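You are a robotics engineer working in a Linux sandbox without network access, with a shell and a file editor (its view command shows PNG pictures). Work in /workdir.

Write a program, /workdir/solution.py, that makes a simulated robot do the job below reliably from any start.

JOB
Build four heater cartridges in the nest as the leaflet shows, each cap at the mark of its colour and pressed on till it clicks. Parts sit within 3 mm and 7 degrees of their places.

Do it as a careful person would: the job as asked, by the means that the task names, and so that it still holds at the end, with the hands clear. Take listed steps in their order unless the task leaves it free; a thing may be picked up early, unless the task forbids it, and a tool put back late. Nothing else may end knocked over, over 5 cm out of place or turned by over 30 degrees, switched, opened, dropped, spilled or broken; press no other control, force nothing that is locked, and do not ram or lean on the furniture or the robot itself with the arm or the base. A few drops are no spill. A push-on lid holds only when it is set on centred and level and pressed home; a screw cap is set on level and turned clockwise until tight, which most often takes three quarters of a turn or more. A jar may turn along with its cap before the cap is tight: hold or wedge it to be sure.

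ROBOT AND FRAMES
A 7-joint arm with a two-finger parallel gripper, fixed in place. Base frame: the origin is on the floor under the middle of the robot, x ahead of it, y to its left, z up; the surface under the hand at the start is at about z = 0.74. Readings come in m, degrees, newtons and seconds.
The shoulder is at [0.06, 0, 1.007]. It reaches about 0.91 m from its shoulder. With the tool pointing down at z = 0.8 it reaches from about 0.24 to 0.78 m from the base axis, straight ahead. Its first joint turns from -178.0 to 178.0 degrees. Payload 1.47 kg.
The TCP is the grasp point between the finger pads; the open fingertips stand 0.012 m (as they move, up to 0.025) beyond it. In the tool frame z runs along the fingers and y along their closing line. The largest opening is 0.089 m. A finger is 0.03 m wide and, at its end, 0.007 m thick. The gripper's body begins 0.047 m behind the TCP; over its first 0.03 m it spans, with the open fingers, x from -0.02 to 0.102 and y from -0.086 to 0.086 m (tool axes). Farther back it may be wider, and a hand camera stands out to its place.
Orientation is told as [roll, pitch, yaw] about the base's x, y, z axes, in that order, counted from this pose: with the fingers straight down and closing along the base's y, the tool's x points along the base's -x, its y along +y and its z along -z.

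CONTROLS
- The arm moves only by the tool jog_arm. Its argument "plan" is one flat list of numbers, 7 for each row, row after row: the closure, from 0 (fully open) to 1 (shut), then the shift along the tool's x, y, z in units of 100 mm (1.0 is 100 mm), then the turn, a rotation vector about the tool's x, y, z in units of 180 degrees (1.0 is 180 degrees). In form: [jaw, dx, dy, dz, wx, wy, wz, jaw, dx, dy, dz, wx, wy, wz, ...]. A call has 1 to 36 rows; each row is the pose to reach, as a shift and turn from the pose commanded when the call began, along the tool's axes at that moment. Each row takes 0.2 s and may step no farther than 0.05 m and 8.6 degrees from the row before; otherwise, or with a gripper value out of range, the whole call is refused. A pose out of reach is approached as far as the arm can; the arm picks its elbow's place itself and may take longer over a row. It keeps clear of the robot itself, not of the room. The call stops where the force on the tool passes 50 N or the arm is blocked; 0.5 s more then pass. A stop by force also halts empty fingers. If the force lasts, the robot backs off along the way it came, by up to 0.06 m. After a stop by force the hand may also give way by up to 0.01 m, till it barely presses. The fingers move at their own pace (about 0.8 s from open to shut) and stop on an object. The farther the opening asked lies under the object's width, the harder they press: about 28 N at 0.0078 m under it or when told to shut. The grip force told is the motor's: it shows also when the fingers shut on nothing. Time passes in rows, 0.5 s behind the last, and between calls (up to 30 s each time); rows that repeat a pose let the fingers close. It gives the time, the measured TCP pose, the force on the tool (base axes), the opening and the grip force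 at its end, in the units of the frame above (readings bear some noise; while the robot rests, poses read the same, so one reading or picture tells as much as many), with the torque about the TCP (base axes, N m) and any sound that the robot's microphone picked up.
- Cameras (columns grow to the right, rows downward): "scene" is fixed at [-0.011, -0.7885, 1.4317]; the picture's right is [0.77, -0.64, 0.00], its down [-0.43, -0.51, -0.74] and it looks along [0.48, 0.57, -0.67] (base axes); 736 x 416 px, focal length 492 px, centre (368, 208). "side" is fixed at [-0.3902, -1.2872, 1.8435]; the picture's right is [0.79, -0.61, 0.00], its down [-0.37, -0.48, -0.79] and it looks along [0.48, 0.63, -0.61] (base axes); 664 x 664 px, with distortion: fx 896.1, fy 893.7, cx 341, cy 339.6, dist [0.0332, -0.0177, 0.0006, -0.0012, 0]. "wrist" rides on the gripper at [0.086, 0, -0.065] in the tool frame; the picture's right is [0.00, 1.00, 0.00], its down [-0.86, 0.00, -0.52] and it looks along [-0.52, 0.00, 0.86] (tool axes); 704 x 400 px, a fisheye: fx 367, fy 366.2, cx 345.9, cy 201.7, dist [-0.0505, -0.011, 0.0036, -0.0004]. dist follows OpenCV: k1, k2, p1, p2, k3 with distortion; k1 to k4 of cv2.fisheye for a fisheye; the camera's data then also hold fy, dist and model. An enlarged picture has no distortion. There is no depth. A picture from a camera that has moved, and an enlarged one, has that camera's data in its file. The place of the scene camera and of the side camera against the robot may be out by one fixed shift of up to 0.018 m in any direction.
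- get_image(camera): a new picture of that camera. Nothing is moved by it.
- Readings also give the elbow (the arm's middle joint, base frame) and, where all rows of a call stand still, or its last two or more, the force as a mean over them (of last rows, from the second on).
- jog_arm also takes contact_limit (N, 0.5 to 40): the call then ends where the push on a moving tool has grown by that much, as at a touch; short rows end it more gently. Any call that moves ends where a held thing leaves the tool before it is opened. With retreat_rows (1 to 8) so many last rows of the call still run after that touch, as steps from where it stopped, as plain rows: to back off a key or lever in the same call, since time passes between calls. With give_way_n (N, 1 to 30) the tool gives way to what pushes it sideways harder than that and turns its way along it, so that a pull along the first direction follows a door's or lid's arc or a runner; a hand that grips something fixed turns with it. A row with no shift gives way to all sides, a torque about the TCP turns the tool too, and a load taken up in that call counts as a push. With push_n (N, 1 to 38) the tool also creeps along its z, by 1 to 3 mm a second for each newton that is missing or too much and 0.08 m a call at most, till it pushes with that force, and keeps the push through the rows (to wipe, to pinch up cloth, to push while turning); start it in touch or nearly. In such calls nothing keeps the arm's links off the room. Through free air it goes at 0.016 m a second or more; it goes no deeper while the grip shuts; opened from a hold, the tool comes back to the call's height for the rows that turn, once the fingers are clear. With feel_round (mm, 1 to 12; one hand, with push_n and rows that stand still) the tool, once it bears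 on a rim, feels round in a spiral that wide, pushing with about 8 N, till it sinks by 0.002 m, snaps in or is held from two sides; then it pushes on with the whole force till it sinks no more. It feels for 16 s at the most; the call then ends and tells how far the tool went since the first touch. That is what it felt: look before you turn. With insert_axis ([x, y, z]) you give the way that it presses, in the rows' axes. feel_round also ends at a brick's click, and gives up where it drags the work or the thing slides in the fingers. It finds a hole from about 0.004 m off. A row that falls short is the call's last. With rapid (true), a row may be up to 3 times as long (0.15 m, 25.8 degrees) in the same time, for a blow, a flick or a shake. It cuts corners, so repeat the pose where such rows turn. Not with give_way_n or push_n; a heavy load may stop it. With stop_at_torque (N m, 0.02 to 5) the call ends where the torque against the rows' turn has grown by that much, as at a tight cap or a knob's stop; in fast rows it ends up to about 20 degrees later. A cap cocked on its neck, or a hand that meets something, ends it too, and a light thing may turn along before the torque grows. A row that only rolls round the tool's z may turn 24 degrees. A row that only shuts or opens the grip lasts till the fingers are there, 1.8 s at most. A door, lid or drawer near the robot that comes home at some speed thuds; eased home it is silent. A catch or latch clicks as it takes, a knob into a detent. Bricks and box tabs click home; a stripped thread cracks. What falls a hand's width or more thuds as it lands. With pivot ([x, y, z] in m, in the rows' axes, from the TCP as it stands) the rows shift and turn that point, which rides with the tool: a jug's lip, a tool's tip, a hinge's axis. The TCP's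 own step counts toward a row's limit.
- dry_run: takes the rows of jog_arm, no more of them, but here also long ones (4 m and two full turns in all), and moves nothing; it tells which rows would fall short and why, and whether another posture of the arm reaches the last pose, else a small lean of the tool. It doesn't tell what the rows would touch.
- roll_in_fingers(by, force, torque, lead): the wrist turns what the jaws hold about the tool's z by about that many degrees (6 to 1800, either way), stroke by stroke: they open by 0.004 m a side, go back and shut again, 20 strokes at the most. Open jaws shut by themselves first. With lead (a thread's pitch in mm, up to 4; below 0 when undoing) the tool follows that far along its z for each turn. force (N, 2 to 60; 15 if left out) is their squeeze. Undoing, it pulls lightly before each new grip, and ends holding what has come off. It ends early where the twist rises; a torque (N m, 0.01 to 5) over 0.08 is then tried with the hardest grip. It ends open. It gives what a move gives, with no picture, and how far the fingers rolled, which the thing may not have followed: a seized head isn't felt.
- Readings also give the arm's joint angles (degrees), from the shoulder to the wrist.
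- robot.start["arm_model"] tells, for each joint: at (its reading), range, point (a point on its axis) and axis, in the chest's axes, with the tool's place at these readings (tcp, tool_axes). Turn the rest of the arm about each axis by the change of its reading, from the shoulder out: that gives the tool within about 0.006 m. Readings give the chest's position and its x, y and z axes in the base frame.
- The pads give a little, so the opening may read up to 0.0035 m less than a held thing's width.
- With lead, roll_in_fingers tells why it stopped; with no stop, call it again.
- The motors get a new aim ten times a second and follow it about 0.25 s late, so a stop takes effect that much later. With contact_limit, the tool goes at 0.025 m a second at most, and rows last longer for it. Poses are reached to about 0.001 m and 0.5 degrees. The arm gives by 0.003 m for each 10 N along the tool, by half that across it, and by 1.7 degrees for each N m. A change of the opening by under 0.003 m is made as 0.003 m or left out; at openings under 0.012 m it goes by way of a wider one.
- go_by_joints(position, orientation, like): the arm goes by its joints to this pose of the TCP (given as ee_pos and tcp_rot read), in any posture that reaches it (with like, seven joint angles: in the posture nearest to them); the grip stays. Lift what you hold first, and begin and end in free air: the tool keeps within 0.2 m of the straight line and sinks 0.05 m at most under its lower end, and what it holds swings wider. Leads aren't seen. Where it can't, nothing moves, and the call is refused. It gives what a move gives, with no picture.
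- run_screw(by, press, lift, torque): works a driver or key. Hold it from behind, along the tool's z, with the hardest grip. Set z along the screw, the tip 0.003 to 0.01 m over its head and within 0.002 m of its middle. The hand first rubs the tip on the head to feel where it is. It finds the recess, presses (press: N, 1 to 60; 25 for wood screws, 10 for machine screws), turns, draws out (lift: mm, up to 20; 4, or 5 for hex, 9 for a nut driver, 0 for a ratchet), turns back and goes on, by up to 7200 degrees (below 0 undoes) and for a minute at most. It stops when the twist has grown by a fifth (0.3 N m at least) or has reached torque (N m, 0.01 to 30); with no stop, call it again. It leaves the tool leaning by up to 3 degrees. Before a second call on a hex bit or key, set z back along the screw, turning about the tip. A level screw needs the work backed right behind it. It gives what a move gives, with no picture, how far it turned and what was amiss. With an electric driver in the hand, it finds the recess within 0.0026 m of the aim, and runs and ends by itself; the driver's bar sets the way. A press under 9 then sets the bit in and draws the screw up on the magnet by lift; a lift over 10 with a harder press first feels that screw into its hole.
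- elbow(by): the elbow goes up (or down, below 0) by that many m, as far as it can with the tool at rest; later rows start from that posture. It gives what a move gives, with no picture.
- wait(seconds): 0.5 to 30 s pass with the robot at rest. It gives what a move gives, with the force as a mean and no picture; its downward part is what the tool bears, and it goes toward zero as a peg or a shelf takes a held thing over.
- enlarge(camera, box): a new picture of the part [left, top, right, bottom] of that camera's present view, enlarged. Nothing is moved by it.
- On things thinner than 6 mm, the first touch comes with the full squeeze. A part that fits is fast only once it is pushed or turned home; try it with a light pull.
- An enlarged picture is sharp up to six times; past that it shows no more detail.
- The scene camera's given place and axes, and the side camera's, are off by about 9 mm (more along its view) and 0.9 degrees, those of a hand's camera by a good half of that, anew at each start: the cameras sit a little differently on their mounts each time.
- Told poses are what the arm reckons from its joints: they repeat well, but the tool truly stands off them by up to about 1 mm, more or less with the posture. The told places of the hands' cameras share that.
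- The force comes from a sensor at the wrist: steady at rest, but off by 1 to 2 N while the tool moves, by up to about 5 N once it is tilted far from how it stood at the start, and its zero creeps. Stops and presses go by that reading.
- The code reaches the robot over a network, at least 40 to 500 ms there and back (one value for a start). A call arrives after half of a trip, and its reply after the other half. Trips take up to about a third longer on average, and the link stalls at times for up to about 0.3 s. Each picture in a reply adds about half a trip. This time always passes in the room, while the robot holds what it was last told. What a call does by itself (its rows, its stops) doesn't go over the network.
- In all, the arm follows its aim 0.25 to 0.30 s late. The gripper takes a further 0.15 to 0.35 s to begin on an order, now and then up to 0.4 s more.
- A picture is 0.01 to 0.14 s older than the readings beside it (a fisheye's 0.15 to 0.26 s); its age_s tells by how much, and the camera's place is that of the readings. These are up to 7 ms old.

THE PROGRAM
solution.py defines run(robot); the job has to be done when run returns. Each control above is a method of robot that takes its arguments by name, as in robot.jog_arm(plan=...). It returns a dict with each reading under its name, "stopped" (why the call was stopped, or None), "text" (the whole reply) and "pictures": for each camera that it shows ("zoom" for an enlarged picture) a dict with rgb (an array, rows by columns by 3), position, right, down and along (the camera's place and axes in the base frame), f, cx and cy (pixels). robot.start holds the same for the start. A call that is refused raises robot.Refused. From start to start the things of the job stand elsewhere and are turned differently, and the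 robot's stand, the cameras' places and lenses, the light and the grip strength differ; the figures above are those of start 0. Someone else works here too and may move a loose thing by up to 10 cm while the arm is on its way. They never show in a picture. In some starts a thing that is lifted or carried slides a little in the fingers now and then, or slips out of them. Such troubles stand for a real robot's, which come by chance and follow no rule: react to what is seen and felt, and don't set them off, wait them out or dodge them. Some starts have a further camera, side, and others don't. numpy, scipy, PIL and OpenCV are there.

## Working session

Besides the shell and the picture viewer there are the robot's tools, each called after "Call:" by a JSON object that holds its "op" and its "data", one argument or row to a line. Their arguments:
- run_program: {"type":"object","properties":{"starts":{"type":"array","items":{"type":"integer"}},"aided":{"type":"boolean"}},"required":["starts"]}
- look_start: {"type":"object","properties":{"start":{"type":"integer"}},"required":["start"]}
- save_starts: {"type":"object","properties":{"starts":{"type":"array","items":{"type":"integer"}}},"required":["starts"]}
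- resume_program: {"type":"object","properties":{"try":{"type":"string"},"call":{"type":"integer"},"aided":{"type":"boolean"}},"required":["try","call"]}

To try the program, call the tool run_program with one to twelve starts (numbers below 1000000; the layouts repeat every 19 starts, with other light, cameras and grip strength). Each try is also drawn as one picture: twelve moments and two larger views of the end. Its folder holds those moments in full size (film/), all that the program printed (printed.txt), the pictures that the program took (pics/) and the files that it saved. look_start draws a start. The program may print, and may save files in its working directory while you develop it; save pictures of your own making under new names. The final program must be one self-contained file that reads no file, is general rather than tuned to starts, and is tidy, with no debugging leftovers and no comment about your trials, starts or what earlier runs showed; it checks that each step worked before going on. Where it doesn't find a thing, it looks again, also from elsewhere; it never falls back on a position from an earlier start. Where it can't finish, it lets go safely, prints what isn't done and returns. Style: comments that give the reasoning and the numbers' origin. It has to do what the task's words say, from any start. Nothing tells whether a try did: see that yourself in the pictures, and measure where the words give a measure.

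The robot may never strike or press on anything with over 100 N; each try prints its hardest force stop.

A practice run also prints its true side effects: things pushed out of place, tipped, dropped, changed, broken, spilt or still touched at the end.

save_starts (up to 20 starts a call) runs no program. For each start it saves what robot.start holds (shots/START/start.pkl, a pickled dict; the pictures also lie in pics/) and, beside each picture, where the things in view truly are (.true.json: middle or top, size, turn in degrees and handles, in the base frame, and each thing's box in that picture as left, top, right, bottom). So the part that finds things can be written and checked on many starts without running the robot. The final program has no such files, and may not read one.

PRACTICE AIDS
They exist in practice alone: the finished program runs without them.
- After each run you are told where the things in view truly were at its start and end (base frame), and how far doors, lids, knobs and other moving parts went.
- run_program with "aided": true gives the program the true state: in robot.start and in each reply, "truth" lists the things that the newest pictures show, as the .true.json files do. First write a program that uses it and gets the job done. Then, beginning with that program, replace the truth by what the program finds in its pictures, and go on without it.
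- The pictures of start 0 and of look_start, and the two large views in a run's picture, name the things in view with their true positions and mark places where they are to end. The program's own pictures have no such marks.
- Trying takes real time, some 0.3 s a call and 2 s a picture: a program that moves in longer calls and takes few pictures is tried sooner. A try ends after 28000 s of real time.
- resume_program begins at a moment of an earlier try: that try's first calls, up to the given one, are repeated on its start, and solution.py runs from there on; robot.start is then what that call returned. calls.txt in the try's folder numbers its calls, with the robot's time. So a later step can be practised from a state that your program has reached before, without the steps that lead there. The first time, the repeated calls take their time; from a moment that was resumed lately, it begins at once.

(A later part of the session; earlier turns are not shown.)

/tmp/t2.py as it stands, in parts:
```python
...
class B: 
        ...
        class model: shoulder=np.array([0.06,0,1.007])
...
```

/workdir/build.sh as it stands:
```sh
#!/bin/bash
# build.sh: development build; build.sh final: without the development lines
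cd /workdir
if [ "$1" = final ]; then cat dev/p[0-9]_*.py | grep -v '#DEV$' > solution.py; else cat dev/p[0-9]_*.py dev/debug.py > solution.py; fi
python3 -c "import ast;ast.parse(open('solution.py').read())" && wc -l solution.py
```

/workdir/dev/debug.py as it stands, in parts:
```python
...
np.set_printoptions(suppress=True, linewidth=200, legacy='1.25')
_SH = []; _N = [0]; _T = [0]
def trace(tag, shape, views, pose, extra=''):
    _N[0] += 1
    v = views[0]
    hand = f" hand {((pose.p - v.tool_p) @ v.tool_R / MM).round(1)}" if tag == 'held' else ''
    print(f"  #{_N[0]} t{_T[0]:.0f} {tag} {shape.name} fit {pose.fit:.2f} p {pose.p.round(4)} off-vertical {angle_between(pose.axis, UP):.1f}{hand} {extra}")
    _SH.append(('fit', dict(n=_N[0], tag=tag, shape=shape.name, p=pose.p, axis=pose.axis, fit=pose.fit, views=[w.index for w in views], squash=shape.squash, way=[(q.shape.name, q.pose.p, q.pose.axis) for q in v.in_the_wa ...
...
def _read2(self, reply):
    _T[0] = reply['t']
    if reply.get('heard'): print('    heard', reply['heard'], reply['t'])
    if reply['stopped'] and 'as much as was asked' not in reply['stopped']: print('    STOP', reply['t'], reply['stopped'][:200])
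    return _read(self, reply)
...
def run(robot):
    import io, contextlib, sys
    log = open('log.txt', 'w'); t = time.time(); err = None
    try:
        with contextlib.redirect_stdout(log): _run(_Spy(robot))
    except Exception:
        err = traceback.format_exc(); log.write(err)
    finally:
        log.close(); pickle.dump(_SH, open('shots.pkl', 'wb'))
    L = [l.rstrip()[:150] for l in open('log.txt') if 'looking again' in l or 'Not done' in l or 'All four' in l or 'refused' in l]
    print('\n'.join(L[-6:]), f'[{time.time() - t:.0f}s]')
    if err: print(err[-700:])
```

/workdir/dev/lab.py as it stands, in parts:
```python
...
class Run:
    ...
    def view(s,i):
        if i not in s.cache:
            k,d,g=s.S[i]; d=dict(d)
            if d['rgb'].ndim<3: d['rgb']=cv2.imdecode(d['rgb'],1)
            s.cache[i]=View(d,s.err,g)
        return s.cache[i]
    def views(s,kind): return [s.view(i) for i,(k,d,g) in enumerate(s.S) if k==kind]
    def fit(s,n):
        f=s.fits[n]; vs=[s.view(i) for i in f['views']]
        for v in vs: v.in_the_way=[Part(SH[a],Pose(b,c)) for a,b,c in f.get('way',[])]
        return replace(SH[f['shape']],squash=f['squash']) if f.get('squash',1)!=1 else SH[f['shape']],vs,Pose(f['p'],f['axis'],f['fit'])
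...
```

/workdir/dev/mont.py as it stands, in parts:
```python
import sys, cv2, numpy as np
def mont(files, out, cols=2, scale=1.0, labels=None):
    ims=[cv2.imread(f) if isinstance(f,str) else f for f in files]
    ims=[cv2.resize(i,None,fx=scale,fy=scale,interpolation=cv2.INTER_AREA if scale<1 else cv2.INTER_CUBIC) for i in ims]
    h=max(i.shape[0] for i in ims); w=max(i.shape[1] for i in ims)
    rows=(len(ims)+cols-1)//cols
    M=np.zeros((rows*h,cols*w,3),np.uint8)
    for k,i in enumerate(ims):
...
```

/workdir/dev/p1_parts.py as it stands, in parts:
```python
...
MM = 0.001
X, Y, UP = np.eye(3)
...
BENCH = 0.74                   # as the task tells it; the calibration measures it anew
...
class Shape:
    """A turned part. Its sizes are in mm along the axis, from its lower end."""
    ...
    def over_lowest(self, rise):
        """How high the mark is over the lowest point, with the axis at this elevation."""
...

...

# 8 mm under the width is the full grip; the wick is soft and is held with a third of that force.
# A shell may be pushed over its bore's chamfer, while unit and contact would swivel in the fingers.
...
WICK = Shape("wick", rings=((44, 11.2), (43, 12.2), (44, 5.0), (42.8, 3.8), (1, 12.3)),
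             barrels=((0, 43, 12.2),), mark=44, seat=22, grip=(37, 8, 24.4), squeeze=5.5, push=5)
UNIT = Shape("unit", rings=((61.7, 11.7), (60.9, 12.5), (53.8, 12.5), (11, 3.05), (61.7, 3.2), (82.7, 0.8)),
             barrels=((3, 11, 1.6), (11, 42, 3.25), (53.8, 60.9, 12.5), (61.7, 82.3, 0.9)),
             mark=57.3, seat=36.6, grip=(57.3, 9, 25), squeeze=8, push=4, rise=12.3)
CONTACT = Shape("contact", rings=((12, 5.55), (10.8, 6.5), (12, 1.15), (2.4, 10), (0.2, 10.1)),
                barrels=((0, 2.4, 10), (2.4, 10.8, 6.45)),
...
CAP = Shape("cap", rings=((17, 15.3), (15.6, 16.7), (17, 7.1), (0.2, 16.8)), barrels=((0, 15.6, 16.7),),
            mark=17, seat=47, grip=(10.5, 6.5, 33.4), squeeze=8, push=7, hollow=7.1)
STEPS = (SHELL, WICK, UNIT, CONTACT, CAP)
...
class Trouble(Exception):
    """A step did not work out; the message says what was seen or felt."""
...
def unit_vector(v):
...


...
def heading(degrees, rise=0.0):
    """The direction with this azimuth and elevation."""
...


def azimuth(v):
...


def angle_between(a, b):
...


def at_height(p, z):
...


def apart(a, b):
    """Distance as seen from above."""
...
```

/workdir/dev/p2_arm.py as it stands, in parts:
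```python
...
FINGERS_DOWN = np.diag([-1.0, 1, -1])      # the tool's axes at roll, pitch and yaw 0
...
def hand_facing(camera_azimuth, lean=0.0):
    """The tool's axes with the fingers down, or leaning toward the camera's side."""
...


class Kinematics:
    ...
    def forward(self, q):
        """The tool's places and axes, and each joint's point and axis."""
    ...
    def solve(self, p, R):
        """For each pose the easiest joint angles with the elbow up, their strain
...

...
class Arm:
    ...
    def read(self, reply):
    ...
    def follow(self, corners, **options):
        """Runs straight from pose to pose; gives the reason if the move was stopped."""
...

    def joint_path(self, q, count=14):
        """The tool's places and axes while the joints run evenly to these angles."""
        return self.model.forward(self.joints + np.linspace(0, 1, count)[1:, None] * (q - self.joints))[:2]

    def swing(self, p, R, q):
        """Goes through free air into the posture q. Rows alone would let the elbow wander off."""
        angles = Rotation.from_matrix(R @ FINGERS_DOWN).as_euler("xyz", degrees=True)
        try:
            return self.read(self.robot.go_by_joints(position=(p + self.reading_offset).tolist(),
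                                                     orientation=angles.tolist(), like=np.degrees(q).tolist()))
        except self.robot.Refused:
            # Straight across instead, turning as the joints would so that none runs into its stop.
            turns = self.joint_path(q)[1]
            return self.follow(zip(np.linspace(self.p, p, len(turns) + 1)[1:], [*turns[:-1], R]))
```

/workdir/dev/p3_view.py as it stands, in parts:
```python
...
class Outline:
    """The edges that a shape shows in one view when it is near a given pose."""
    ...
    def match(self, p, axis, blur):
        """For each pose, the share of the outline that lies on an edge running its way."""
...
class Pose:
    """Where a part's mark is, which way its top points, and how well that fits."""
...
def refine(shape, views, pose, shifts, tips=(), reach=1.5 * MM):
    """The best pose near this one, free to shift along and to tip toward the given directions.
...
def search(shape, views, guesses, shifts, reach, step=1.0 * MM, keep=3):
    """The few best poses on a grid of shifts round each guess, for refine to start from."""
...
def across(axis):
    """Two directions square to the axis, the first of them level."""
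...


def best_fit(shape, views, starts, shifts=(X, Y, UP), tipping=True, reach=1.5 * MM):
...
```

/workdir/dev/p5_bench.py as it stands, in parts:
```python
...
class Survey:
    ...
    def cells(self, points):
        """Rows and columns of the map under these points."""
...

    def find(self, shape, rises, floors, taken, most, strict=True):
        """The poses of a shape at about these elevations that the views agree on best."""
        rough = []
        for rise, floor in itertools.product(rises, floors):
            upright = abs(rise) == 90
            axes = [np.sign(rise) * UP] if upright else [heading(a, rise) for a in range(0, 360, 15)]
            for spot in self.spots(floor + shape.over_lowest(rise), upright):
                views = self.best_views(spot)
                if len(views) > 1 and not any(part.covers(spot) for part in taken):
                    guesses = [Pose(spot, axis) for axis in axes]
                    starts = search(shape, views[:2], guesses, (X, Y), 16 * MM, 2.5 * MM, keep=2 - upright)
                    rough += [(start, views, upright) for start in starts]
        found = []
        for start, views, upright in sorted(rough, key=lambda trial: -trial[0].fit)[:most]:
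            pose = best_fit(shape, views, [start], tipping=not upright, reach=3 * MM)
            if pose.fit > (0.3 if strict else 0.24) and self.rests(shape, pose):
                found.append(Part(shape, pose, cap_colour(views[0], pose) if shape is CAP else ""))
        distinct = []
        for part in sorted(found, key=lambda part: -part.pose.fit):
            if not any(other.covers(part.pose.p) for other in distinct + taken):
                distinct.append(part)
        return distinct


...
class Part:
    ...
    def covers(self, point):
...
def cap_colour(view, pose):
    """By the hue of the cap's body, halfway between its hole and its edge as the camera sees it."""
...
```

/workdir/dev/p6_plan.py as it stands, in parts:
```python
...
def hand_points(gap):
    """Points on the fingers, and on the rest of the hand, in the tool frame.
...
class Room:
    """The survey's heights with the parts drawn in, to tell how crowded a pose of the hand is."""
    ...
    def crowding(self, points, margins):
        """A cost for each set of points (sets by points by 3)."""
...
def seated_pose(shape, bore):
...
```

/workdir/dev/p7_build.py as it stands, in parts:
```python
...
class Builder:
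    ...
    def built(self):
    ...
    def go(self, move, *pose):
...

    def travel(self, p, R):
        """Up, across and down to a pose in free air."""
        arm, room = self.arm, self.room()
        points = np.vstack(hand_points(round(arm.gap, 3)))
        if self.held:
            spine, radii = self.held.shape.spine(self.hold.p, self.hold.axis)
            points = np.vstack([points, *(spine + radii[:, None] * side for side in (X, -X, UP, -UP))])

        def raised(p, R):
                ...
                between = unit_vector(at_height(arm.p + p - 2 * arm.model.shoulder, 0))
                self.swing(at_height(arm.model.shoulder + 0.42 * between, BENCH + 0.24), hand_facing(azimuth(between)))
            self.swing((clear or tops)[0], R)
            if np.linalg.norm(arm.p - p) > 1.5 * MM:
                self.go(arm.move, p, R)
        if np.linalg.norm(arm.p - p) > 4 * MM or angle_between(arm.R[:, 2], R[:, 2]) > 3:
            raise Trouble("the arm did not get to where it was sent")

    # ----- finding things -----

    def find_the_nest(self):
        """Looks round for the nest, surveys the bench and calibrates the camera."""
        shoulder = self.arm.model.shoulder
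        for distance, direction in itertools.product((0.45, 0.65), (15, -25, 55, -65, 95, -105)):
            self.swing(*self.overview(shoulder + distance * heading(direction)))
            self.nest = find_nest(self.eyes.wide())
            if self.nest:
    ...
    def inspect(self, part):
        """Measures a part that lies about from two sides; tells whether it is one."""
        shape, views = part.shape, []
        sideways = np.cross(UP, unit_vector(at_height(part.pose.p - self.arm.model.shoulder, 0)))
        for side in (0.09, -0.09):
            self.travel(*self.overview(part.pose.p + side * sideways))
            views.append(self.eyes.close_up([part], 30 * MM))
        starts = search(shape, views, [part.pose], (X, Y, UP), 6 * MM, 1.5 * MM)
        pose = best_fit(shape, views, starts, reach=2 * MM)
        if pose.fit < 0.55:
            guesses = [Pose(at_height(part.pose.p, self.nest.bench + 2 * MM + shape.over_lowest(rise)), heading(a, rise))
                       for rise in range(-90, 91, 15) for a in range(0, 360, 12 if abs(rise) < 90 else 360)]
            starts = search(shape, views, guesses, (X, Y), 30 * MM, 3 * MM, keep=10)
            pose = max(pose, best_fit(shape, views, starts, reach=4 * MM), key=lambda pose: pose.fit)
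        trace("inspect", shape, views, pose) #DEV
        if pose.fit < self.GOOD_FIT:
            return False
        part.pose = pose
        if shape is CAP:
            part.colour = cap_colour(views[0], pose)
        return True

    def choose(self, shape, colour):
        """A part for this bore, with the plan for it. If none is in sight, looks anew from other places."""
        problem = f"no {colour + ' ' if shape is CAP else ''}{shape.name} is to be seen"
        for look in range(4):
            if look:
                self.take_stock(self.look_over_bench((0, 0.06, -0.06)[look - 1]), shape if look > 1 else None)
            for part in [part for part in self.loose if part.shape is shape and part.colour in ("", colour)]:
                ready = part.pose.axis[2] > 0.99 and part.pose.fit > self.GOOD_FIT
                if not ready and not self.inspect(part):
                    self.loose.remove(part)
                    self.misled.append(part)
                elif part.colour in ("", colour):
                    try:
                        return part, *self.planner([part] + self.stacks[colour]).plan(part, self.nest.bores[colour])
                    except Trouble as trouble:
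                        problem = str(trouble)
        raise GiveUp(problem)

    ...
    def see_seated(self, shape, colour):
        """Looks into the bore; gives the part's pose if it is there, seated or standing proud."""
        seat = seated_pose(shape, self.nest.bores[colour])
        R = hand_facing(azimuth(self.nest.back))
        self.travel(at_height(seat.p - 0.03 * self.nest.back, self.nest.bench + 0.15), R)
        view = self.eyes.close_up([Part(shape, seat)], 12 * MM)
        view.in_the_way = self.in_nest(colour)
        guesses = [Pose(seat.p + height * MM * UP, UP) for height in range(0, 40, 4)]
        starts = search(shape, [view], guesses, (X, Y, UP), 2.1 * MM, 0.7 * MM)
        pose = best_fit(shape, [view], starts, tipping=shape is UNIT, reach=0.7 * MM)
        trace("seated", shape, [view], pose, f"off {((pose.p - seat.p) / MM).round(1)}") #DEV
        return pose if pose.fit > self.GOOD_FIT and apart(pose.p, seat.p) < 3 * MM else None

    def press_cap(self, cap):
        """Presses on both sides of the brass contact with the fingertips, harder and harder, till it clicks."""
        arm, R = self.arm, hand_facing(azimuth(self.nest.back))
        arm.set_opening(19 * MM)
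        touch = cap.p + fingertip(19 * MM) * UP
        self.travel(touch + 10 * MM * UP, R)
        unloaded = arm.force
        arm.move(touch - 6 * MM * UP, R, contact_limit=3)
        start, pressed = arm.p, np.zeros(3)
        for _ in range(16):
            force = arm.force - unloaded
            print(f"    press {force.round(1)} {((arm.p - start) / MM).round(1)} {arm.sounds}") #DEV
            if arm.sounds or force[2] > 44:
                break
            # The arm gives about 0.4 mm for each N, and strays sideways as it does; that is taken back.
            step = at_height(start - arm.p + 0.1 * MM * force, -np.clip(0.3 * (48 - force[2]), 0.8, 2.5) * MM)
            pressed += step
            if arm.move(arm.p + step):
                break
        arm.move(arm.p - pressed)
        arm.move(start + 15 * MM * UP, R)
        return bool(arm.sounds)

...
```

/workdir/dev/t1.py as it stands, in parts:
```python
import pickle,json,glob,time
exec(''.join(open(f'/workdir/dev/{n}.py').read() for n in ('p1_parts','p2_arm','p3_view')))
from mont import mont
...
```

View /tmp/a.png

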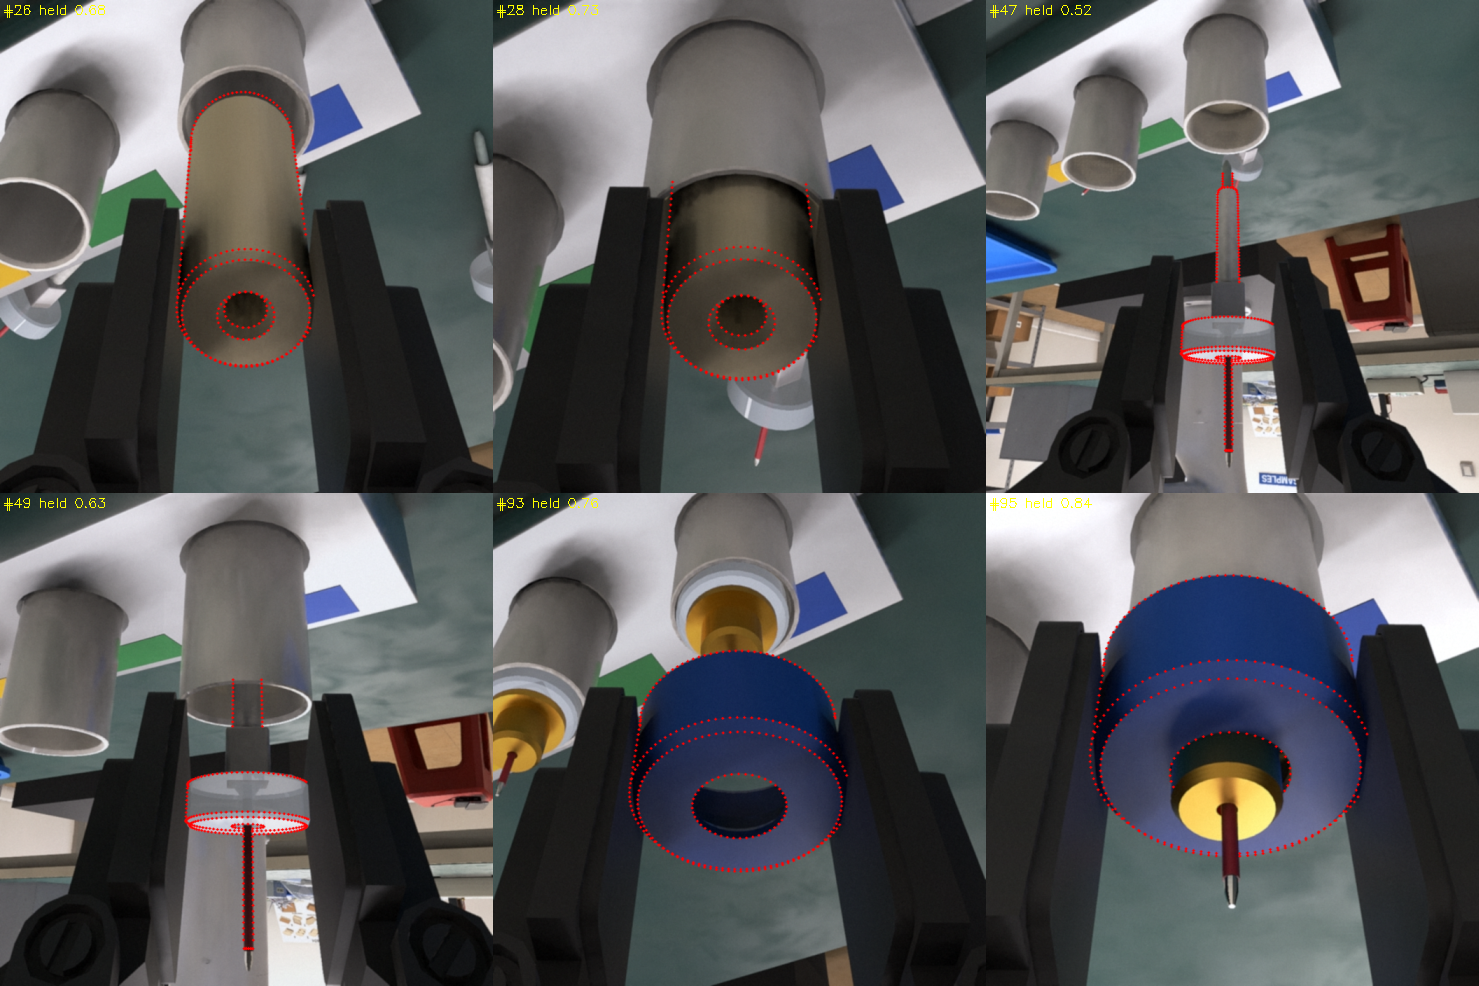

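```bash
cd /workdir && cat > /tmp/t.py <<'EOF'
exec(open('dev/lab.py').read())
data={'inspect':[],'pick':[],'held':[],'seated':[]}
for run in ('012_start0','012_start2'):
    r=Run(run)
    for n,f in r.fits.items():
        if f['shape']=='unit' and f['tag'] in data and not(run[-1]=='2' and n>=64):
            sh,vs,pose=r.fit(n)
            for v in vs:
                data[f['tag']].append((v,refine(sh,[v],pose,(X,Y,UP) if f['tag']!='inspect' else v.axes.T[:2],across(pose.axis),reach=1e-3)))
class O2(Outline):
    @staticmethod
    def hidden(shape,points,eye): return Outline.hidden(UNIT if shape.name=='x' else shape,points,eye)
def sc(rings,barrels,tag):
    s=Shape('x',rings=rings,barrels=barrels,mark=57.3); out=[]
    for v,p in data[tag]:
        try:
            o=O2(s,v,p.p,p.axis,0.6e-3)
            if len(o.local)>3: o.share=1; out.append(o.match(p.p[None],p.axis[None],.2e-3)[0])
        except Exception as e: pass
    return np.mean(out) if out else np.nan
for rg in UNIT.rings+((53,11.7),(3,1.6),(42,3.25)):
    print('ring',rg,[round(sc((rg,),(),t),2) for t in data], 'best',max((round(np.nanmean([sc(((rg[0]+a,rg[1]+b),),(),t) for t in('inspect','pick','held')]),2),a,b) for a in(-.6,-.3,0,.3,.6) for b in(-.3,0,.2)))
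for b in UNIT.barrels+((82.3,84.5,.7),(42,53,4.5),(42,53,5.5)):
    print('barrel',b,[round(sc((),(b,),t),2) for t in data],'best',max((round(np.nanmean([sc((),((b[0],b[1],b[2]+d),),t) for t in('inspect','pick','held')]),2),d) for d in(-.3,-.15,0,.15,.3)))
EOF
python3 /tmp/t.py 2>&1 | grep -v Warn
```

```text
  print('ring',rg,[round(sc((rg,),(),t),2) for t in data], 'best',max((round(np.nanmean([sc(((rg[0]+a,rg[1]+b),),(),t) for t in('inspect','pick','held')]),2),a,b) for a in(-.6,-.3,0,.3,.6) for b in(-.3,0,.2)))
  print('barrel',b,[round(sc((),(b,),t),2) for t in data],'best',max((round(np.nanmean([sc((),((b[0],b[1],b[2]+d),),t) for t in('inspect','pick','held')]),2),d) for d in(-.3,-.15,0,.15,.3)))
ring (61.7, 11.7) [0.69, 0.74, 0.8, 0.85] best (0.74, 0, 0)
ring (60.9, 12.5) [0.39, 0.65, 0.74, 0.97] best (nan, -0.6, -0.3)
ring (53.8, 12.5) [0.45, 0.71, 0.84, 0.95] best (0.69, 0.3, 0)
ring (11, 3.05) [0.02, 0.71, 0.72, nan] best (0.52, 0.3, 0)
ring (61.7, 3.2) [0.44, 0.57, 0.64, 0.79] best (0.55, 0, 0)
ring (82.7, 0.8) [-0.02, 0.24, 0.42, 0.63] best (0.21, 0, 0)
ring (53, 11.7) [0.11, 0.31, 0.34, nan] best (0.71, 0.6, 0.2)
ring (3, 1.6) [0.05, 0.38, 0.21, nan] best (0.24, -0.6, 0.2)
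ring (42, 3.25) [0.21, 0.2, 0.14, nan] best (nan, -0.6, -0.3)
barrel (3, 11, 1.6) [0.72, 0.67, 0.39, nan] best (nan, -0.3)
barrel (11, 42, 3.25) [0.84, 0.81, 0.6, nan] best (nan, -0.3)
barrel (53.8, 60.9, 12.5) [0.85, 0.89, 0.82, 0.98] best (nan, -0.3)
barrel (61.7, 82.3, 0.9) [0.91, 0.93, 0.93, 0.98] best (nan, -0.3)
barrel (82.3, 84.5, 0.7) [0.5, 0.71, 0.6, 0.94] best (0.72, -0.15)
barrel (42, 53, 4.5) [0.11, 0.36, 0.42, nan] best (0.44, 0.3)
barrel (42, 53, 5.5) [0.28, 0.12, -0.11, nan] best (0.13, 0.3)
```

```bash
cd /workdir && cat > dev/ed.py <<'EOF'
P1,P2,P3,P4,P5,P6,P7=[f'/workdir/dev/{n}.py' for n in('p1_parts','p2_arm','p3_view','p4_nest','p5_bench','p6_plan','p7_build')]
DBG='/workdir/dev/debug.py'
def sub(path,old,new,count=1):
    s=open(path).read(); assert old in s,(path,old[:80]); open(path,'w').write(s.replace(old,new,count))
def between(path,a,b,new):
    s=open(path).read(); i=s.index(a); j=s.index(b,i) if b else len(s); open(path,'w').write(s[:i]+new+s[j:])
EOF
python3 - <<'EOF'
exec(open('/workdir/dev/ed.py').read())
between(P1,'UNIT = Shape(','CONTACT = ','''UNIT = Shape("unit", rings=((61.7, 11.7), (60.9, 12.5), (53.9, 12.5), (61.7, 3.2)),
             barrels=((3, 11, 1.6), (11, 42, 3.25), (53.8, 60.9, 12.5), (61.7, 82.3, 0.9), (82.3, 85, 0.55)),
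             mark=57.3, seat=36.6, grip=(57.3, 9, 25), squeeze=8, push=4, rise=12.3)
''')
sub(P1,"squeeze=5.5, push=5","squeeze=7, push=5")
sub(P1,"the wick is soft and is held with a third of that force.","the wick is soft and so gets about 5 N.")
between(P2,'    def joint_path(',None,'''    def joint_path(self, q, count=14):
        """The tool's places and axes while the joints run evenly to these angles."""
        return self.model.forward(np.linspace(self.joints, q, count))[:2]

    def swing(self, p, R, q):
        """Goes through free air into the posture q. Rows alone would let the elbow wander off."""
        angles = Rotation.from_matrix(R @ FINGERS_DOWN).as_euler("xyz", degrees=True)
        try:
            return self.read(self.robot.go_by_joints(position=(p + self.reading_offset).tolist(),
                                                     orientation=angles.tolist(), like=np.degrees(q).tolist()))
        except self.robot.Refused:
            # Straight across instead, turning as the joints would so that none runs into its stop.
            turns = self.joint_path(q)[1]
            return self.follow(zip(np.linspace(self.p, p, len(turns))[1:], [*turns[1:-1], R]))
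''')
between(P7,'    def travel(','    # ----- finding things','''    def travel(self, p, R, may_detour=True):
        """Up, across and down to a pose in free air."""
        arm, room = self.arm, self.room()
        points = np.vstack(hand_points(round(arm.gap, 3)))
        if self.held:
            spine, radii = self.held.shape.spine(self.hold.p, self.hold.axis)
            points = np.vstack([points, *(spine + radii[:, None] * side for side in (X, -X, UP, -UP))])

        def raised(ps, Rs, lift):
            """The places moved up till the whole hand is that far over all but the boxes and the leaflet."""
            return np.c_[ps[:, :2], np.maximum(ps[:, 2], room.ceiling + lift - (Rs[:, 2] @ points.T).min(1))]

        def clear(ps, Rs):
            costs = room.crowding(ps[:, None] + points @ Rs.transpose(0, 2, 1), Room.BODY_MARGINS)
            return costs.max() <= max(costs[0], costs[-1])

        ends = np.array([arm.p, p]), np.array([arm.R, R])
        q = arm.model.solve(raised(*ends, 15 * MM)[1:], R[None])[0][0]
        turns = np.array([arm.R, *arm.joint_path(q)[1][1:-1], R])
        straight = raised(np.linspace(*raised(*ends, 15 * MM), len(turns)), turns, 15 * MM)
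        swings = []
        for lift in (15 * MM, 40 * MM, 80 * MM, 120 * MM) if np.abs(q - arm.joints).max() > 0.3 else ():
            start, end = raised(*ends, lift)
            (q,), (strain,), _ = arm.model.solve(end[None], R[None])
            ps, Rs = arm.joint_path(q)
            ps += np.linspace(start - arm.p, np.zeros(3), len(ps))
            # Where the wrist turns over, the hand strays farther from the even path.
            spare = 38 * MM if np.abs(q - arm.joints)[4:6].max() > 1 else 8 * MM
            if strain < np.inf and np.all(raised(ps, Rs, spare) == ps) and clear(ps, Rs):
                swings.append((start, end, q))
                break
        if swings:
            (start, end, q), = swings
            if start[2] > arm.p[2] + 2 * MM:
                self.go(arm.move, start)
            self.go(arm.swing, end, R, q)
        elif may_detour and not (clear(straight, turns) and apart(straight, arm.model.shoulder).min() > 0.24):
            between = unit_vector(at_height(arm.p + p - 2 * arm.model.shoulder, 0))
            self.travel(at_height(arm.model.shoulder + 0.4 * between, BENCH + 0.25), hand_facing(azimuth(between)), False)
            self.travel(p, R, False)
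        else:
            corners = [0, -1] if np.abs(q - arm.joints).max() < 0.3 else slice(None)
            self.go(arm.follow, list(zip(straight[corners], turns[corners])) + [(p, R)])
        if np.linalg.norm(arm.p - p) > 1.5 * MM:
            self.go(arm.move, p, R)
        if np.linalg.norm(arm.p - p) > 4 * MM or angle_between(arm.R[:, 2], R[:, 2]) > 3:
            raise Trouble("the arm did not get to where it was sent")

''')
between(P7,'        if pose.fit < 0.55:\n            guesses = [Pose(at_height(part','    def choose(','''        if self.agreement(shape, views, pose) < 0.55:
            guesses = [Pose(at_height(part.pose.p, self.nest.bench + 2 * MM + shape.over_lowest(rise)), heading(a, rise))
                       for rise in range(-90, 91, 15) for a in range(0, 360, 12 if abs(rise) < 90 else 360)]
            starts = search(shape, views, guesses, (X, Y), 30 * MM, 3 * MM, keep=10)
            pose = max(pose, best_fit(shape, views, starts, reach=4 * MM), key=lambda pose: pose.fit)
        pose.fit = self.agreement(shape, views, pose)
        trace("inspect", shape, views, pose) #DEV
        if pose.fit < self.GOOD_FIT or any(other.covers(pose.p) for other in self.built()):
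            return False
        part.pose = self.survey.settled(shape, pose)
        if shape is CAP:
            part.colour = cap_colour(views[0], pose)
        return True

    @staticmethod
    def agreement(shape, views, pose):
        """The worst fit in any view, each allowed the millimetre by which the arm may stand off."""
        return min(refine(shape, [view], pose, view.axes.T[:2], reach=1.2 * MM).fit for view in views)

''')
sub(P5,'''    def find(self, shape''','''    def settled(self, shape, pose):
        """The pose with its height, which two views give only to 2 mm or so, taken from level ground under it."""
        ground = self.heights[self.cells(shape.spine(pose.p, pose.axis)[0])]
        drop = pose.p[2] - shape.over_lowest(90 - angle_between(pose.axis, UP)) - ground[0]
        return replace(pose, p=pose.p - drop * UP) if np.ptp(ground) < 1 * MM and abs(drop) < 4 * MM else pose

    def find(self, shape''')
sub(P7,'''        for look in range(4):
            if look:
''','''        for look in range(4):
            if look:
                # Every other look gives what was taken for no part another chance.
                self.misled *= look % 2 == 0
''')
between(P7,'        guesses = [Pose(seat.p + height * MM * UP, UP)','    def press_cap','''        # Higher up, the rim of the shell can pass for a part, so the fit has to be better there.
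        for heights, least_fit in (((0, 2), self.GOOD_FIT + 0.05), (range(4, 40, 4), 0.65)):
            guesses = [Pose(seat.p + height * MM * UP, UP) for height in heights]
            starts = search(shape, [view], guesses, (X, Y, UP), 2.1 * MM, 0.7 * MM)
            pose = best_fit(shape, [view], starts, tipping=False, reach=0.7 * MM)
            trace("seated", shape, [view], pose, f"off {((pose.p - seat.p) / MM).round(1)}") #DEV
            if pose.fit > least_fit and apart(pose.p, seat.p) < 2.5 * MM:
                return best_fit(shape, [view], [pose], tipping=shape is UNIT, reach=0.5 * MM)
        return None

''')
sub(DBG,"    _T[0] = reply['t']\n","    _T[0] = reply['t']; _RD.append([reply['t'], *reply['ee_pos'], *reply['tcp_rot'], *reply['joint angles'], *reply['force'], reply['finger_gap'], reply['grasp_force']])\n")
sub(DBG,"_SH = [];","_RD = []; _SH = [];")
sub(DBG,"log.close(); ","log.close(); np.savetxt('reads.txt', np.array(_RD), fmt='%.4g'); ")
sub(DBG,"L[-6:]","L[-4:]")
sub(DBG,"l.rstrip()[:150]","l.rstrip()[:110]")
EOF
./build.sh; cat > /tmp/t.py <<'EOF'
exec(open('dev/lab.py').read())
for run in ('012_start0','012_start2'):
    r=Run(run); out=[]
    for n,f in r.fits.items():
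        if f['tag']=='inspect':
            sh,vs,pose=r.fit(n); out.append(round(Builder.agreement(sh,vs,pose),2))
    print(out); out=[]
    for n,f in r.fits.items():
        if f['tag']=='seated' and f['shape']!='cap' and f['fit']>.7:
            sh,(v,),pose=r.fit(n); nx=STEPS[STEPS.index(sh)+1]
            v.in_the_way=v.in_the_way+[Part(sh,pose)]
            seat=seated_pose(nx,v.in_the_way[0].pose.p)
            g=[Pose(seat.p+h*MM*UP,UP) for h in (0,2)]
            p=best_fit(nx,[v],search(nx,[v],g,(X,Y,UP),2.1*MM,.7*MM),tipping=False,reach=.7*MM)
            out.append((nx.name,round(p.fit,2),round(apart(p.p,seat.p)*1e3,1)))
    print(out)
EOF
python3 /tmp/t.py
```

```text
1570 solution.py
[0.52, 0.57, 0.6, 0.56, 0.64]
[('wick', 0.22, 7.9), ('wick', 0.25, 3.0), ('wick', 0.18, 6.0), ('wick', 0.08, 3.2), ('unit', 0.51, 3.9), ('unit', 0.53, 4.2), ('unit', 0.51, 3.8), ('unit', 0.51, 3.1), ('contact', 0.3, 3.5), ('contact', 0.3, 5.8), ('contact', 0.28, 4.9), ('contact', 0.28, 3.9), ('cap', 0.26, 4.8), ('cap', 0.28, 2.2), ('cap', 0.27, 2.2), ('cap', 0.27, 3.0)]
[0.57, 0.65, 0.63, 0.56, 0.66, 0.11, 0.1, 0.33]
[('wick', 0.27, 2.5), ('wick', 0.17, 6.0), ('wick', 0.17, 6.8), ('wick', 0.29, 2.6), ('unit', 0.53, 4.8), ('unit', 0.52, 4.9), ('unit', 0.5, 4.8), ('unit', 0.5, 4.6), ('contact', 0.27, 2.9), ('contact', 0.31, 6.1), ('contact', 0.28, 5.4)]
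```

```bash
cd /workdir && sed -i 's/(((0, 2), self.GOOD_FIT + 0.05), (range(4, 40, 4), 0.65))/(((0, 2), 0.58), (range(4, 40, 4), 0.68))/' dev/p7_build.py && ./build.sh && cat > sumlog.sh <<'EOF'
#!/bin/bash
# brief of run logs: troubles with the lines before them
for d in "$@"; do for f in /workdir/runs/$d*/log.txt; do echo "== $(basename $(dirname $f))"; grep -n -B${B:-2} -E "looking again|Not done|STOP|thud|while putting|Traceback" $f | grep -v "^--" | cut -c1-${W:-165}; done; done
EOF
chmod +x sumlog.sh
```

```text
1570 solution.py
```

Call:
{"op": "run_program", "data": {
  "starts": [1,3,4,5,6,7]
}}

```text
start 1: the program ran to its end; ended at 796 s after 566 calls; force stops 0; side effects: none; picture: runs/014_start1/film.png
truly, at the start (base frame, m): large shell middle [0.219, 0.612, 0.775], turned -58.0 degrees; large wick middle [0.154, 0.572, 0.766], turned -58.0 degrees; large unit middle [0.451, 0.423, 0.75], turned -60.0 degrees; brass contact middle [0.505, 0.045, 0.75], turned -31.0 degrees; large shell middle [0.25, 0.568, 0.775], turned -58.0 degrees; large wick middle [0.179, 0.524, 0.766], turned -58.0 degrees; large unit middle [0.65, 0.317, 0.75], turned -144.0 degrees; brass contact middle [0.547, 0.011, 0.75], turned -31.0 degrees; large shell middle [0.272, 0.518, 0.775], turned -58.0 degrees; large wick middle [0.205, 0.477, 0.766], turned -58.0 degrees; large unit middle [0.571, 0.383, 0.75], turned 139.0 degrees; brass contact middle [0.596, -0.012, 0.75], turned -31.0 degrees; large shell middle [0.306, 0.475, 0.775], turned -58.0 degrees; large wick middle [0.239, 0.434, 0.766], turned -58.0 degrees; large unit middle [0.577, 0.257, 0.75], turned 58.0 degrees; brass contact middle [0.643, -0.039, 0.75], turned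 -31.0 degrees
truly, at the end (base frame, m): large shell middle [0.379, 0.389, 0.777], turned -93.0 degrees; large wick middle [0.42, 0.348, 0.77], turned -90.0 degrees; large unit middle [0.461, 0.307, 0.792], turned 120.0 degrees; brass contact middle [0.379, 0.39, 0.817], turned 9.0 degrees; large shell middle [0.461, 0.307, 0.777], turned -88.0 degrees; large wick middle [0.379, 0.389, 0.77], turned -84.0 degrees; large unit middle [0.42, 0.348, 0.792], turned 29.0 degrees; brass contact middle [0.42, 0.348, 0.817], turned 9.0 degrees; large shell middle [0.42, 0.348, 0.777], turned -86.0 degrees; large wick middle [0.503, 0.267, 0.77], turned -106.0 degrees; large unit middle [0.379, 0.389, 0.792], turned 23.0 degrees; brass contact middle [0.461, 0.307, 0.817], turned 9.0 degrees; large shell middle [0.502, 0.266, 0.777], turned -90.0 degrees; large wick middle [0.461, 0.306, 0.77], turned -97.0 degrees; large unit middle [0.503, 0.267, 0.792], turned 158.0 degrees; brass contact middle [0.503, 0.267, 0.817], turned -1.0 degrees
solution.py:1114: UserWarning: Gimbal lock detected. Setting third angle to zero since it is not possible to uniquely determine all angles.
  stopped = self.feel(move, *pose)
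red contact: the contact is not in the fingers; looking again
All four cartridges are built. [787s]

start 3: the program ran to its end; ended at 51 s after 25 calls; force stops 0; side effects: none; picture: runs/014_start3/film.png
truly, at the start (base frame, m): large shell middle [0.443, 0.326, 0.775], turned -93.0 degrees; large wick middle [0.367, 0.33, 0.766], turned -93.0 degrees; large unit middle [0.691, -0.358, 0.75], turned 158.0 degrees; brass contact middle [0.276, -0.244, 0.75], turned -92.0 degrees; large shell middle [0.443, 0.272, 0.775], turned -93.0 degrees; large wick middle [0.36, 0.276, 0.766], turned -93.0 degrees; large unit middle [0.447, -0.544, 0.75], turned -132.0 degrees; brass contact middle [0.267, -0.298, 0.75], turned -92.0 degrees; large shell middle [0.434, 0.218, 0.775], turned -93.0 degrees; large wick middle [0.355, 0.222, 0.766], turned -93.0 degrees; large unit middle [0.292, 0.006, 0.75], turned -52.0 degrees; brass contact middle [0.27, -0.352, 0.75], turned -92.0 degrees; large shell middle [0.437, 0.164, 0.775], turned -93.0 degrees; large wick middle [0.359, 0.168, 0.766], turned -93.0 degrees; large unit middle [0.606, -0.325, 0.75], turned 54.0 degrees; brass contact middle [0.269, -0.406, 0.75], turned -92.0 degrees
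truly, at the end (base frame, m): large shell middle [0.443, 0.326, 0.775], turned -93.0 degrees; large wick middle [0.367, 0.33, 0.766], turned -93.0 degrees; large unit middle [0.691, -0.358, 0.75], turned 158.0 degrees; brass contact middle [0.276, -0.244, 0.75], turned -92.0 degrees; large shell middle [0.443, 0.272, 0.775], turned -93.0 degrees; large wick middle [0.36, 0.276, 0.766], turned -93.0 degrees; large unit middle [0.447, -0.544, 0.75], turned -132.0 degrees; brass contact middle [0.267, -0.298, 0.75], turned -92.0 degrees; large shell middle [0.434, 0.218, 0.775], turned -93.0 degrees; large wick middle [0.355, 0.222, 0.766], turned -93.0 degrees; large unit middle [0.292, 0.006, 0.75], turned -52.0 degrees; brass contact middle [0.27, -0.352, 0.75], turned -92.0 degrees; large shell middle [0.437, 0.164, 0.775], turned -93.0 degrees; large wick middle [0.359, 0.168, 0.766], turned -93.0 degrees; large unit middle [0.606, -0.325, 0.75], turned 54.0 degrees; brass contact middle [0.269, -0.406, 0.75], turned -92.0 degrees
Not done: the arm was stopped on its way: the arm fell short [37s]

start 4: the program ran to its end; ended at 1159 s after 635 calls; force stops 0; side effects: none; picture: runs/014_start4/film.png
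truly, at the start (base frame, m): large shell middle [0.196, 0.724, 0.775], turned -27.0 degrees; large wick middle [0.162, 0.656, 0.766], turned -27.0 degrees; large unit middle [0.834, 0.306, 0.75], turned 97.0 degrees; brass contact middle [0.532, 0.165, 0.75], turned -50.0 degrees; large shell middle [0.246, 0.703, 0.775], turned -27.0 degrees; large wick middle [0.208, 0.628, 0.766], turned -27.0 degrees; large unit middle [0.852, 0.254, 0.75], turned 55.0 degrees; brass contact middle [0.56, 0.118, 0.75], turned -50.0 degrees; large shell middle [0.291, 0.673, 0.775], turned -27.0 degrees; large wick middle [0.256, 0.602, 0.766], turned -27.0 degrees; large unit middle [0.653, 0.373, 0.75], turned 82.0 degrees; brass contact middle [0.599, 0.08, 0.75], turned -50.0 degrees; large shell middle [0.342, 0.654, 0.775], turned -27.0 degrees; large wick middle [0.307, 0.584, 0.766], turned -27.0 degrees; large unit middle [0.571, 0.473, 0.75], turned 19.0 degrees; brass contact middle [0.634, 0.039, 0.75], turned -50.0 degrees
truly, at the end (base frame, m): large shell middle [0.414, 0.496, 0.777], turned -55.0 degrees; large wick middle [0.414, 0.496, 0.77], turned -53.0 degrees; large unit middle [0.456, 0.455, 0.792], turned 126.0 degrees; brass contact middle [0.415, 0.496, 0.817], turned -21.0 degrees; large shell middle [0.455, 0.454, 0.777], turned -53.0 degrees; large wick middle [0.455, 0.455, 0.77], turned -62.0 degrees; large unit middle [0.538, 0.373, 0.792], turned 98.0 degrees; brass contact middle [0.496, 0.414, 0.817], turned -20.0 degrees; large shell middle [0.497, 0.413, 0.777], turned -58.0 degrees; large wick middle [0.497, 0.413, 0.77], turned -65.0 degrees; large unit middle [0.415, 0.496, 0.792], turned 129.0 degrees; brass contact middle [0.538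, 0.373, 0.817], turned -21.0 degrees; large shell middle [0.538, 0.372, 0.777], turned -60.0 degrees; large wick middle [0.538, 0.372, 0.77], turned -62.0 degrees; large unit middle [0.497, 0.413, 0.792], turned 129.0 degrees; brass contact middle [0.456, 0.455, 0.817], turned -1.0 degrees
green cap: the cap is no longer where it was seen; looking again
All four cartridges are built. [1055s]

start 5: the program ran to its end; ended at 624 s after 352 calls; force stops 0; side effects: none; picture: runs/014_start5/film.png
truly, at the start (base frame, m): large shell middle [0.454, 0.34, 0.775], turned -76.0 degrees; large wick middle [0.38, 0.322, 0.766], turned -76.0 degrees; large unit middle [0.591, -0.09, 0.75], turned 87.0 degrees; brass contact middle [0.353, -0.276, 0.75], turned -97.0 degrees; large shell middle [0.47, 0.289, 0.775], turned -76.0 degrees; large wick middle [0.388, 0.269, 0.766], turned -76.0 degrees; large unit middle [0.683, -0.423, 0.75], turned 116.0 degrees; brass contact middle [0.339, -0.329, 0.75], turned -97.0 degrees; large shell middle [0.475, 0.234, 0.775], turned -76.0 degrees; large wick middle [0.399, 0.216, 0.766], turned -76.0 degrees; large unit middle [0.559, -0.164, 0.75], turned -32.0 degrees; brass contact middle [0.337, -0.383, 0.75], turned -97.0 degrees; large shell middle [0.494, 0.183, 0.775], turned -76.0 degrees; large wick middle [0.418, 0.165, 0.766], turned -76.0 degrees; large unit middle [0.375, -0.568, 0.75], turned -53.0 degrees; brass contact middle [0.331, -0.437, 0.75], turned -97.0 degrees
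truly, at the end (base frame, m): large shell middle [0.492, -0.051, 0.777], turned -128.0 degrees; large wick middle [0.463, 0.008, 0.792], turned -138.0 degrees; large unit middle [0.591, -0.09, 0.75], turned 87.0 degrees; brass contact middle [0.353, -0.276, 0.75], turned -97.0 degrees; large shell middle [0.493, -0.109, 0.777], turned -117.0 degrees; large wick middle [0.493, -0.109, 0.77], turned -124.0 degrees; large unit middle [0.683, -0.423, 0.75], turned 116.0 degrees; brass contact middle [0.339, -0.329, 0.75], turned -97.0 degrees; large shell middle [0.493, 0.007, 0.777], turned -107.0 degrees; large wick middle [0.493, -0.167, 0.77], turned -123.0 degrees; large unit middle [0.559, -0.164, 0.75], turned -32.0 degrees; brass contact middle [0.337, -0.383, 0.75], turned -97.0 degrees; large shell middle [0.493, -0.167, 0.777], turned -117.0 degrees; large wick middle [0.492, -0.051, 0.77], turned -112.0 degrees; large unit middle [0.375, -0.568, 0.75], turned -53.0 degrees; brass contact middle [0.331, -0.437, 0.75], turned -97.0 degrees
blue wick: the wick is not in the fingers; looking again
red wick: the wick is not in the fingers; looking again
Not done: no wick is to be seen [609s]

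start 6: the program ran to its end; ended at 1084 s after 628 calls; force stops 0; side effects: none; picture: runs/014_start6/film.png
truly, at the start (base frame, m): large shell middle [0.275, 0.628, 0.775], turned -59.0 degrees; large wick middle [0.209, 0.589, 0.766], turned -59.0 degrees; large unit middle [0.816, -0.077, 0.75], turned -131.0 degrees; brass contact middle [0.578, 0.089, 0.75], turned -41.0 degrees; large shell middle [0.305, 0.583, 0.775], turned -59.0 degrees; large wick middle [0.233, 0.541, 0.766], turned -59.0 degrees; large unit middle [0.51, 0.021, 0.75], turned 44.0 degrees; brass contact middle [0.614, 0.048, 0.75], turned -41.0 degrees; large shell middle [0.326, 0.533, 0.775], turned -59.0 degrees; large wick middle [0.258, 0.493, 0.766], turned -59.0 degrees; large unit middle [0.625, -0.104, 0.75], turned -47.0 degrees; brass contact middle [0.658, 0.017, 0.75], turned -41.0 degrees; large shell middle [0.359, 0.49, 0.775], turned -59.0 degrees; large wick middle [0.291, 0.45, 0.766], turned -59.0 degrees; large unit middle [0.913, 0.119, 0.75], turned 57.0 degrees; brass contact middle [0.699, -0.018, 0.75], turned -41.0 degrees
truly, at the end (base frame, m): large shell middle [0.45, 0.389, 0.777], turned -77.0 degrees; large wick middle [0.532, 0.307, 0.77], turned -98.0 degrees; large unit middle [0.573, 0.266, 0.792], turned -2.0 degrees; brass contact middle [0.491, 0.349, 0.817], turned 0.0 degrees; large shell middle [0.532, 0.307, 0.777], turned -99.0 degrees; large wick middle [0.45, 0.389, 0.77], turned -89.0 degrees; large unit middle [0.532, 0.308, 0.792], turned 122.0 degrees; brass contact middle [0.532, 0.308, 0.817], turned -20.0 degrees; large shell middle [0.491, 0.348, 0.777], turned -81.0 degrees; large wick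 middle [0.491, 0.349, 0.77], turned -101.0 degrees; large unit middle [0.491, 0.348, 0.792], turned 130.0 degrees; brass contact middle [0.573, 0.266, 0.817], turned -10.0 degrees; large shell middle [0.573, 0.266, 0.777], turned -79.0 degrees; large wick middle [0.573, 0.266, 0.77], turned -89.0 degrees; large unit middle [0.45, 0.389, 0.792], turned 129.0 degrees; brass contact middle [0.45, 0.389, 0.817], turned 10.0 degrees
All four cartridges are built. [1096s]

start 7: the program ran to its end; ended at 567 s after 309 calls; force stops 0; side effects: none; picture: runs/014_start7/film.png
truly, at the start (base frame, m): large shell middle [0.493, 0.322, 0.775], turned -77.0 degrees; large wick middle [0.418, 0.305, 0.766], turned -77.0 degrees; large unit middle [0.375, -0.037, 0.75], turned 20.0 degrees; brass contact middle [0.385, -0.324, 0.75], turned -87.0 degrees; large shell middle [0.507, 0.27, 0.775], turned -77.0 degrees; large wick middle [0.426, 0.252, 0.766], turned -77.0 degrees; large unit middle [0.264, -0.399, 0.749], turned 85.0 degrees; brass contact middle [0.38, -0.378, 0.75], turned -87.0 degrees; large shell middle [0.512, 0.216, 0.775], turned -77.0 degrees; large wick middle [0.435, 0.199, 0.766], turned -77.0 degrees; large unit middle [0.605, -0.028, 0.75], turned 73.0 degrees; brass contact middle [0.388, -0.432, 0.75], turned -87.0 degrees; large shell middle [0.53, 0.164, 0.775], turned -77.0 degrees; large wick middle [0.454, 0.147, 0.766], turned -77.0 degrees; large unit middle [0.59, -0.215, 0.75], turned -110.0 degrees; brass contact middle [0.391, -0.486, 0.75], turned -87.0 degrees
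truly, at the end (base frame, m): large shell middle [0.493, 0.007, 0.777], turned -118.0 degrees; large wick middle [0.493, -0.051, 0.77], turned -125.0 degrees; large unit middle [0.375, -0.037, 0.75], turned 20.0 degrees; brass contact middle [0.385, -0.324, 0.75], turned -87.0 degrees; large shell middle [0.493, -0.051, 0.777], turned -117.0 degrees; large wick middle [0.492, -0.168, 0.77], turned -123.0 degrees; large unit middle [0.264, -0.399, 0.749], turned 85.0 degrees; brass contact middle [0.38, -0.378, 0.75], turned -87.0 degrees; large shell middle [0.493, -0.109, 0.777], turned -108.0 degrees; large wick middle [0.492, -0.11, 0.77], turned -112.0 degrees; large unit middle [0.605, -0.028, 0.75], turned 73.0 degrees; brass contact middle [0.388, -0.432, 0.75], turned -87.0 degrees; large shell middle [0.493, -0.167, 0.777], turned -117.0 degrees; large wick middle [0.464, -0.167, 0.792], turned -111.0 degrees; large unit middle [0.59, -0.215, 0.75], turned -110.0 degrees; brass contact middle [0.391, -0.486, 0.75], turned -87.0 degrees
blue wick: the wick is not in the fingers; looking again
Not done: no hold on the wick leads to its place [564s]
```

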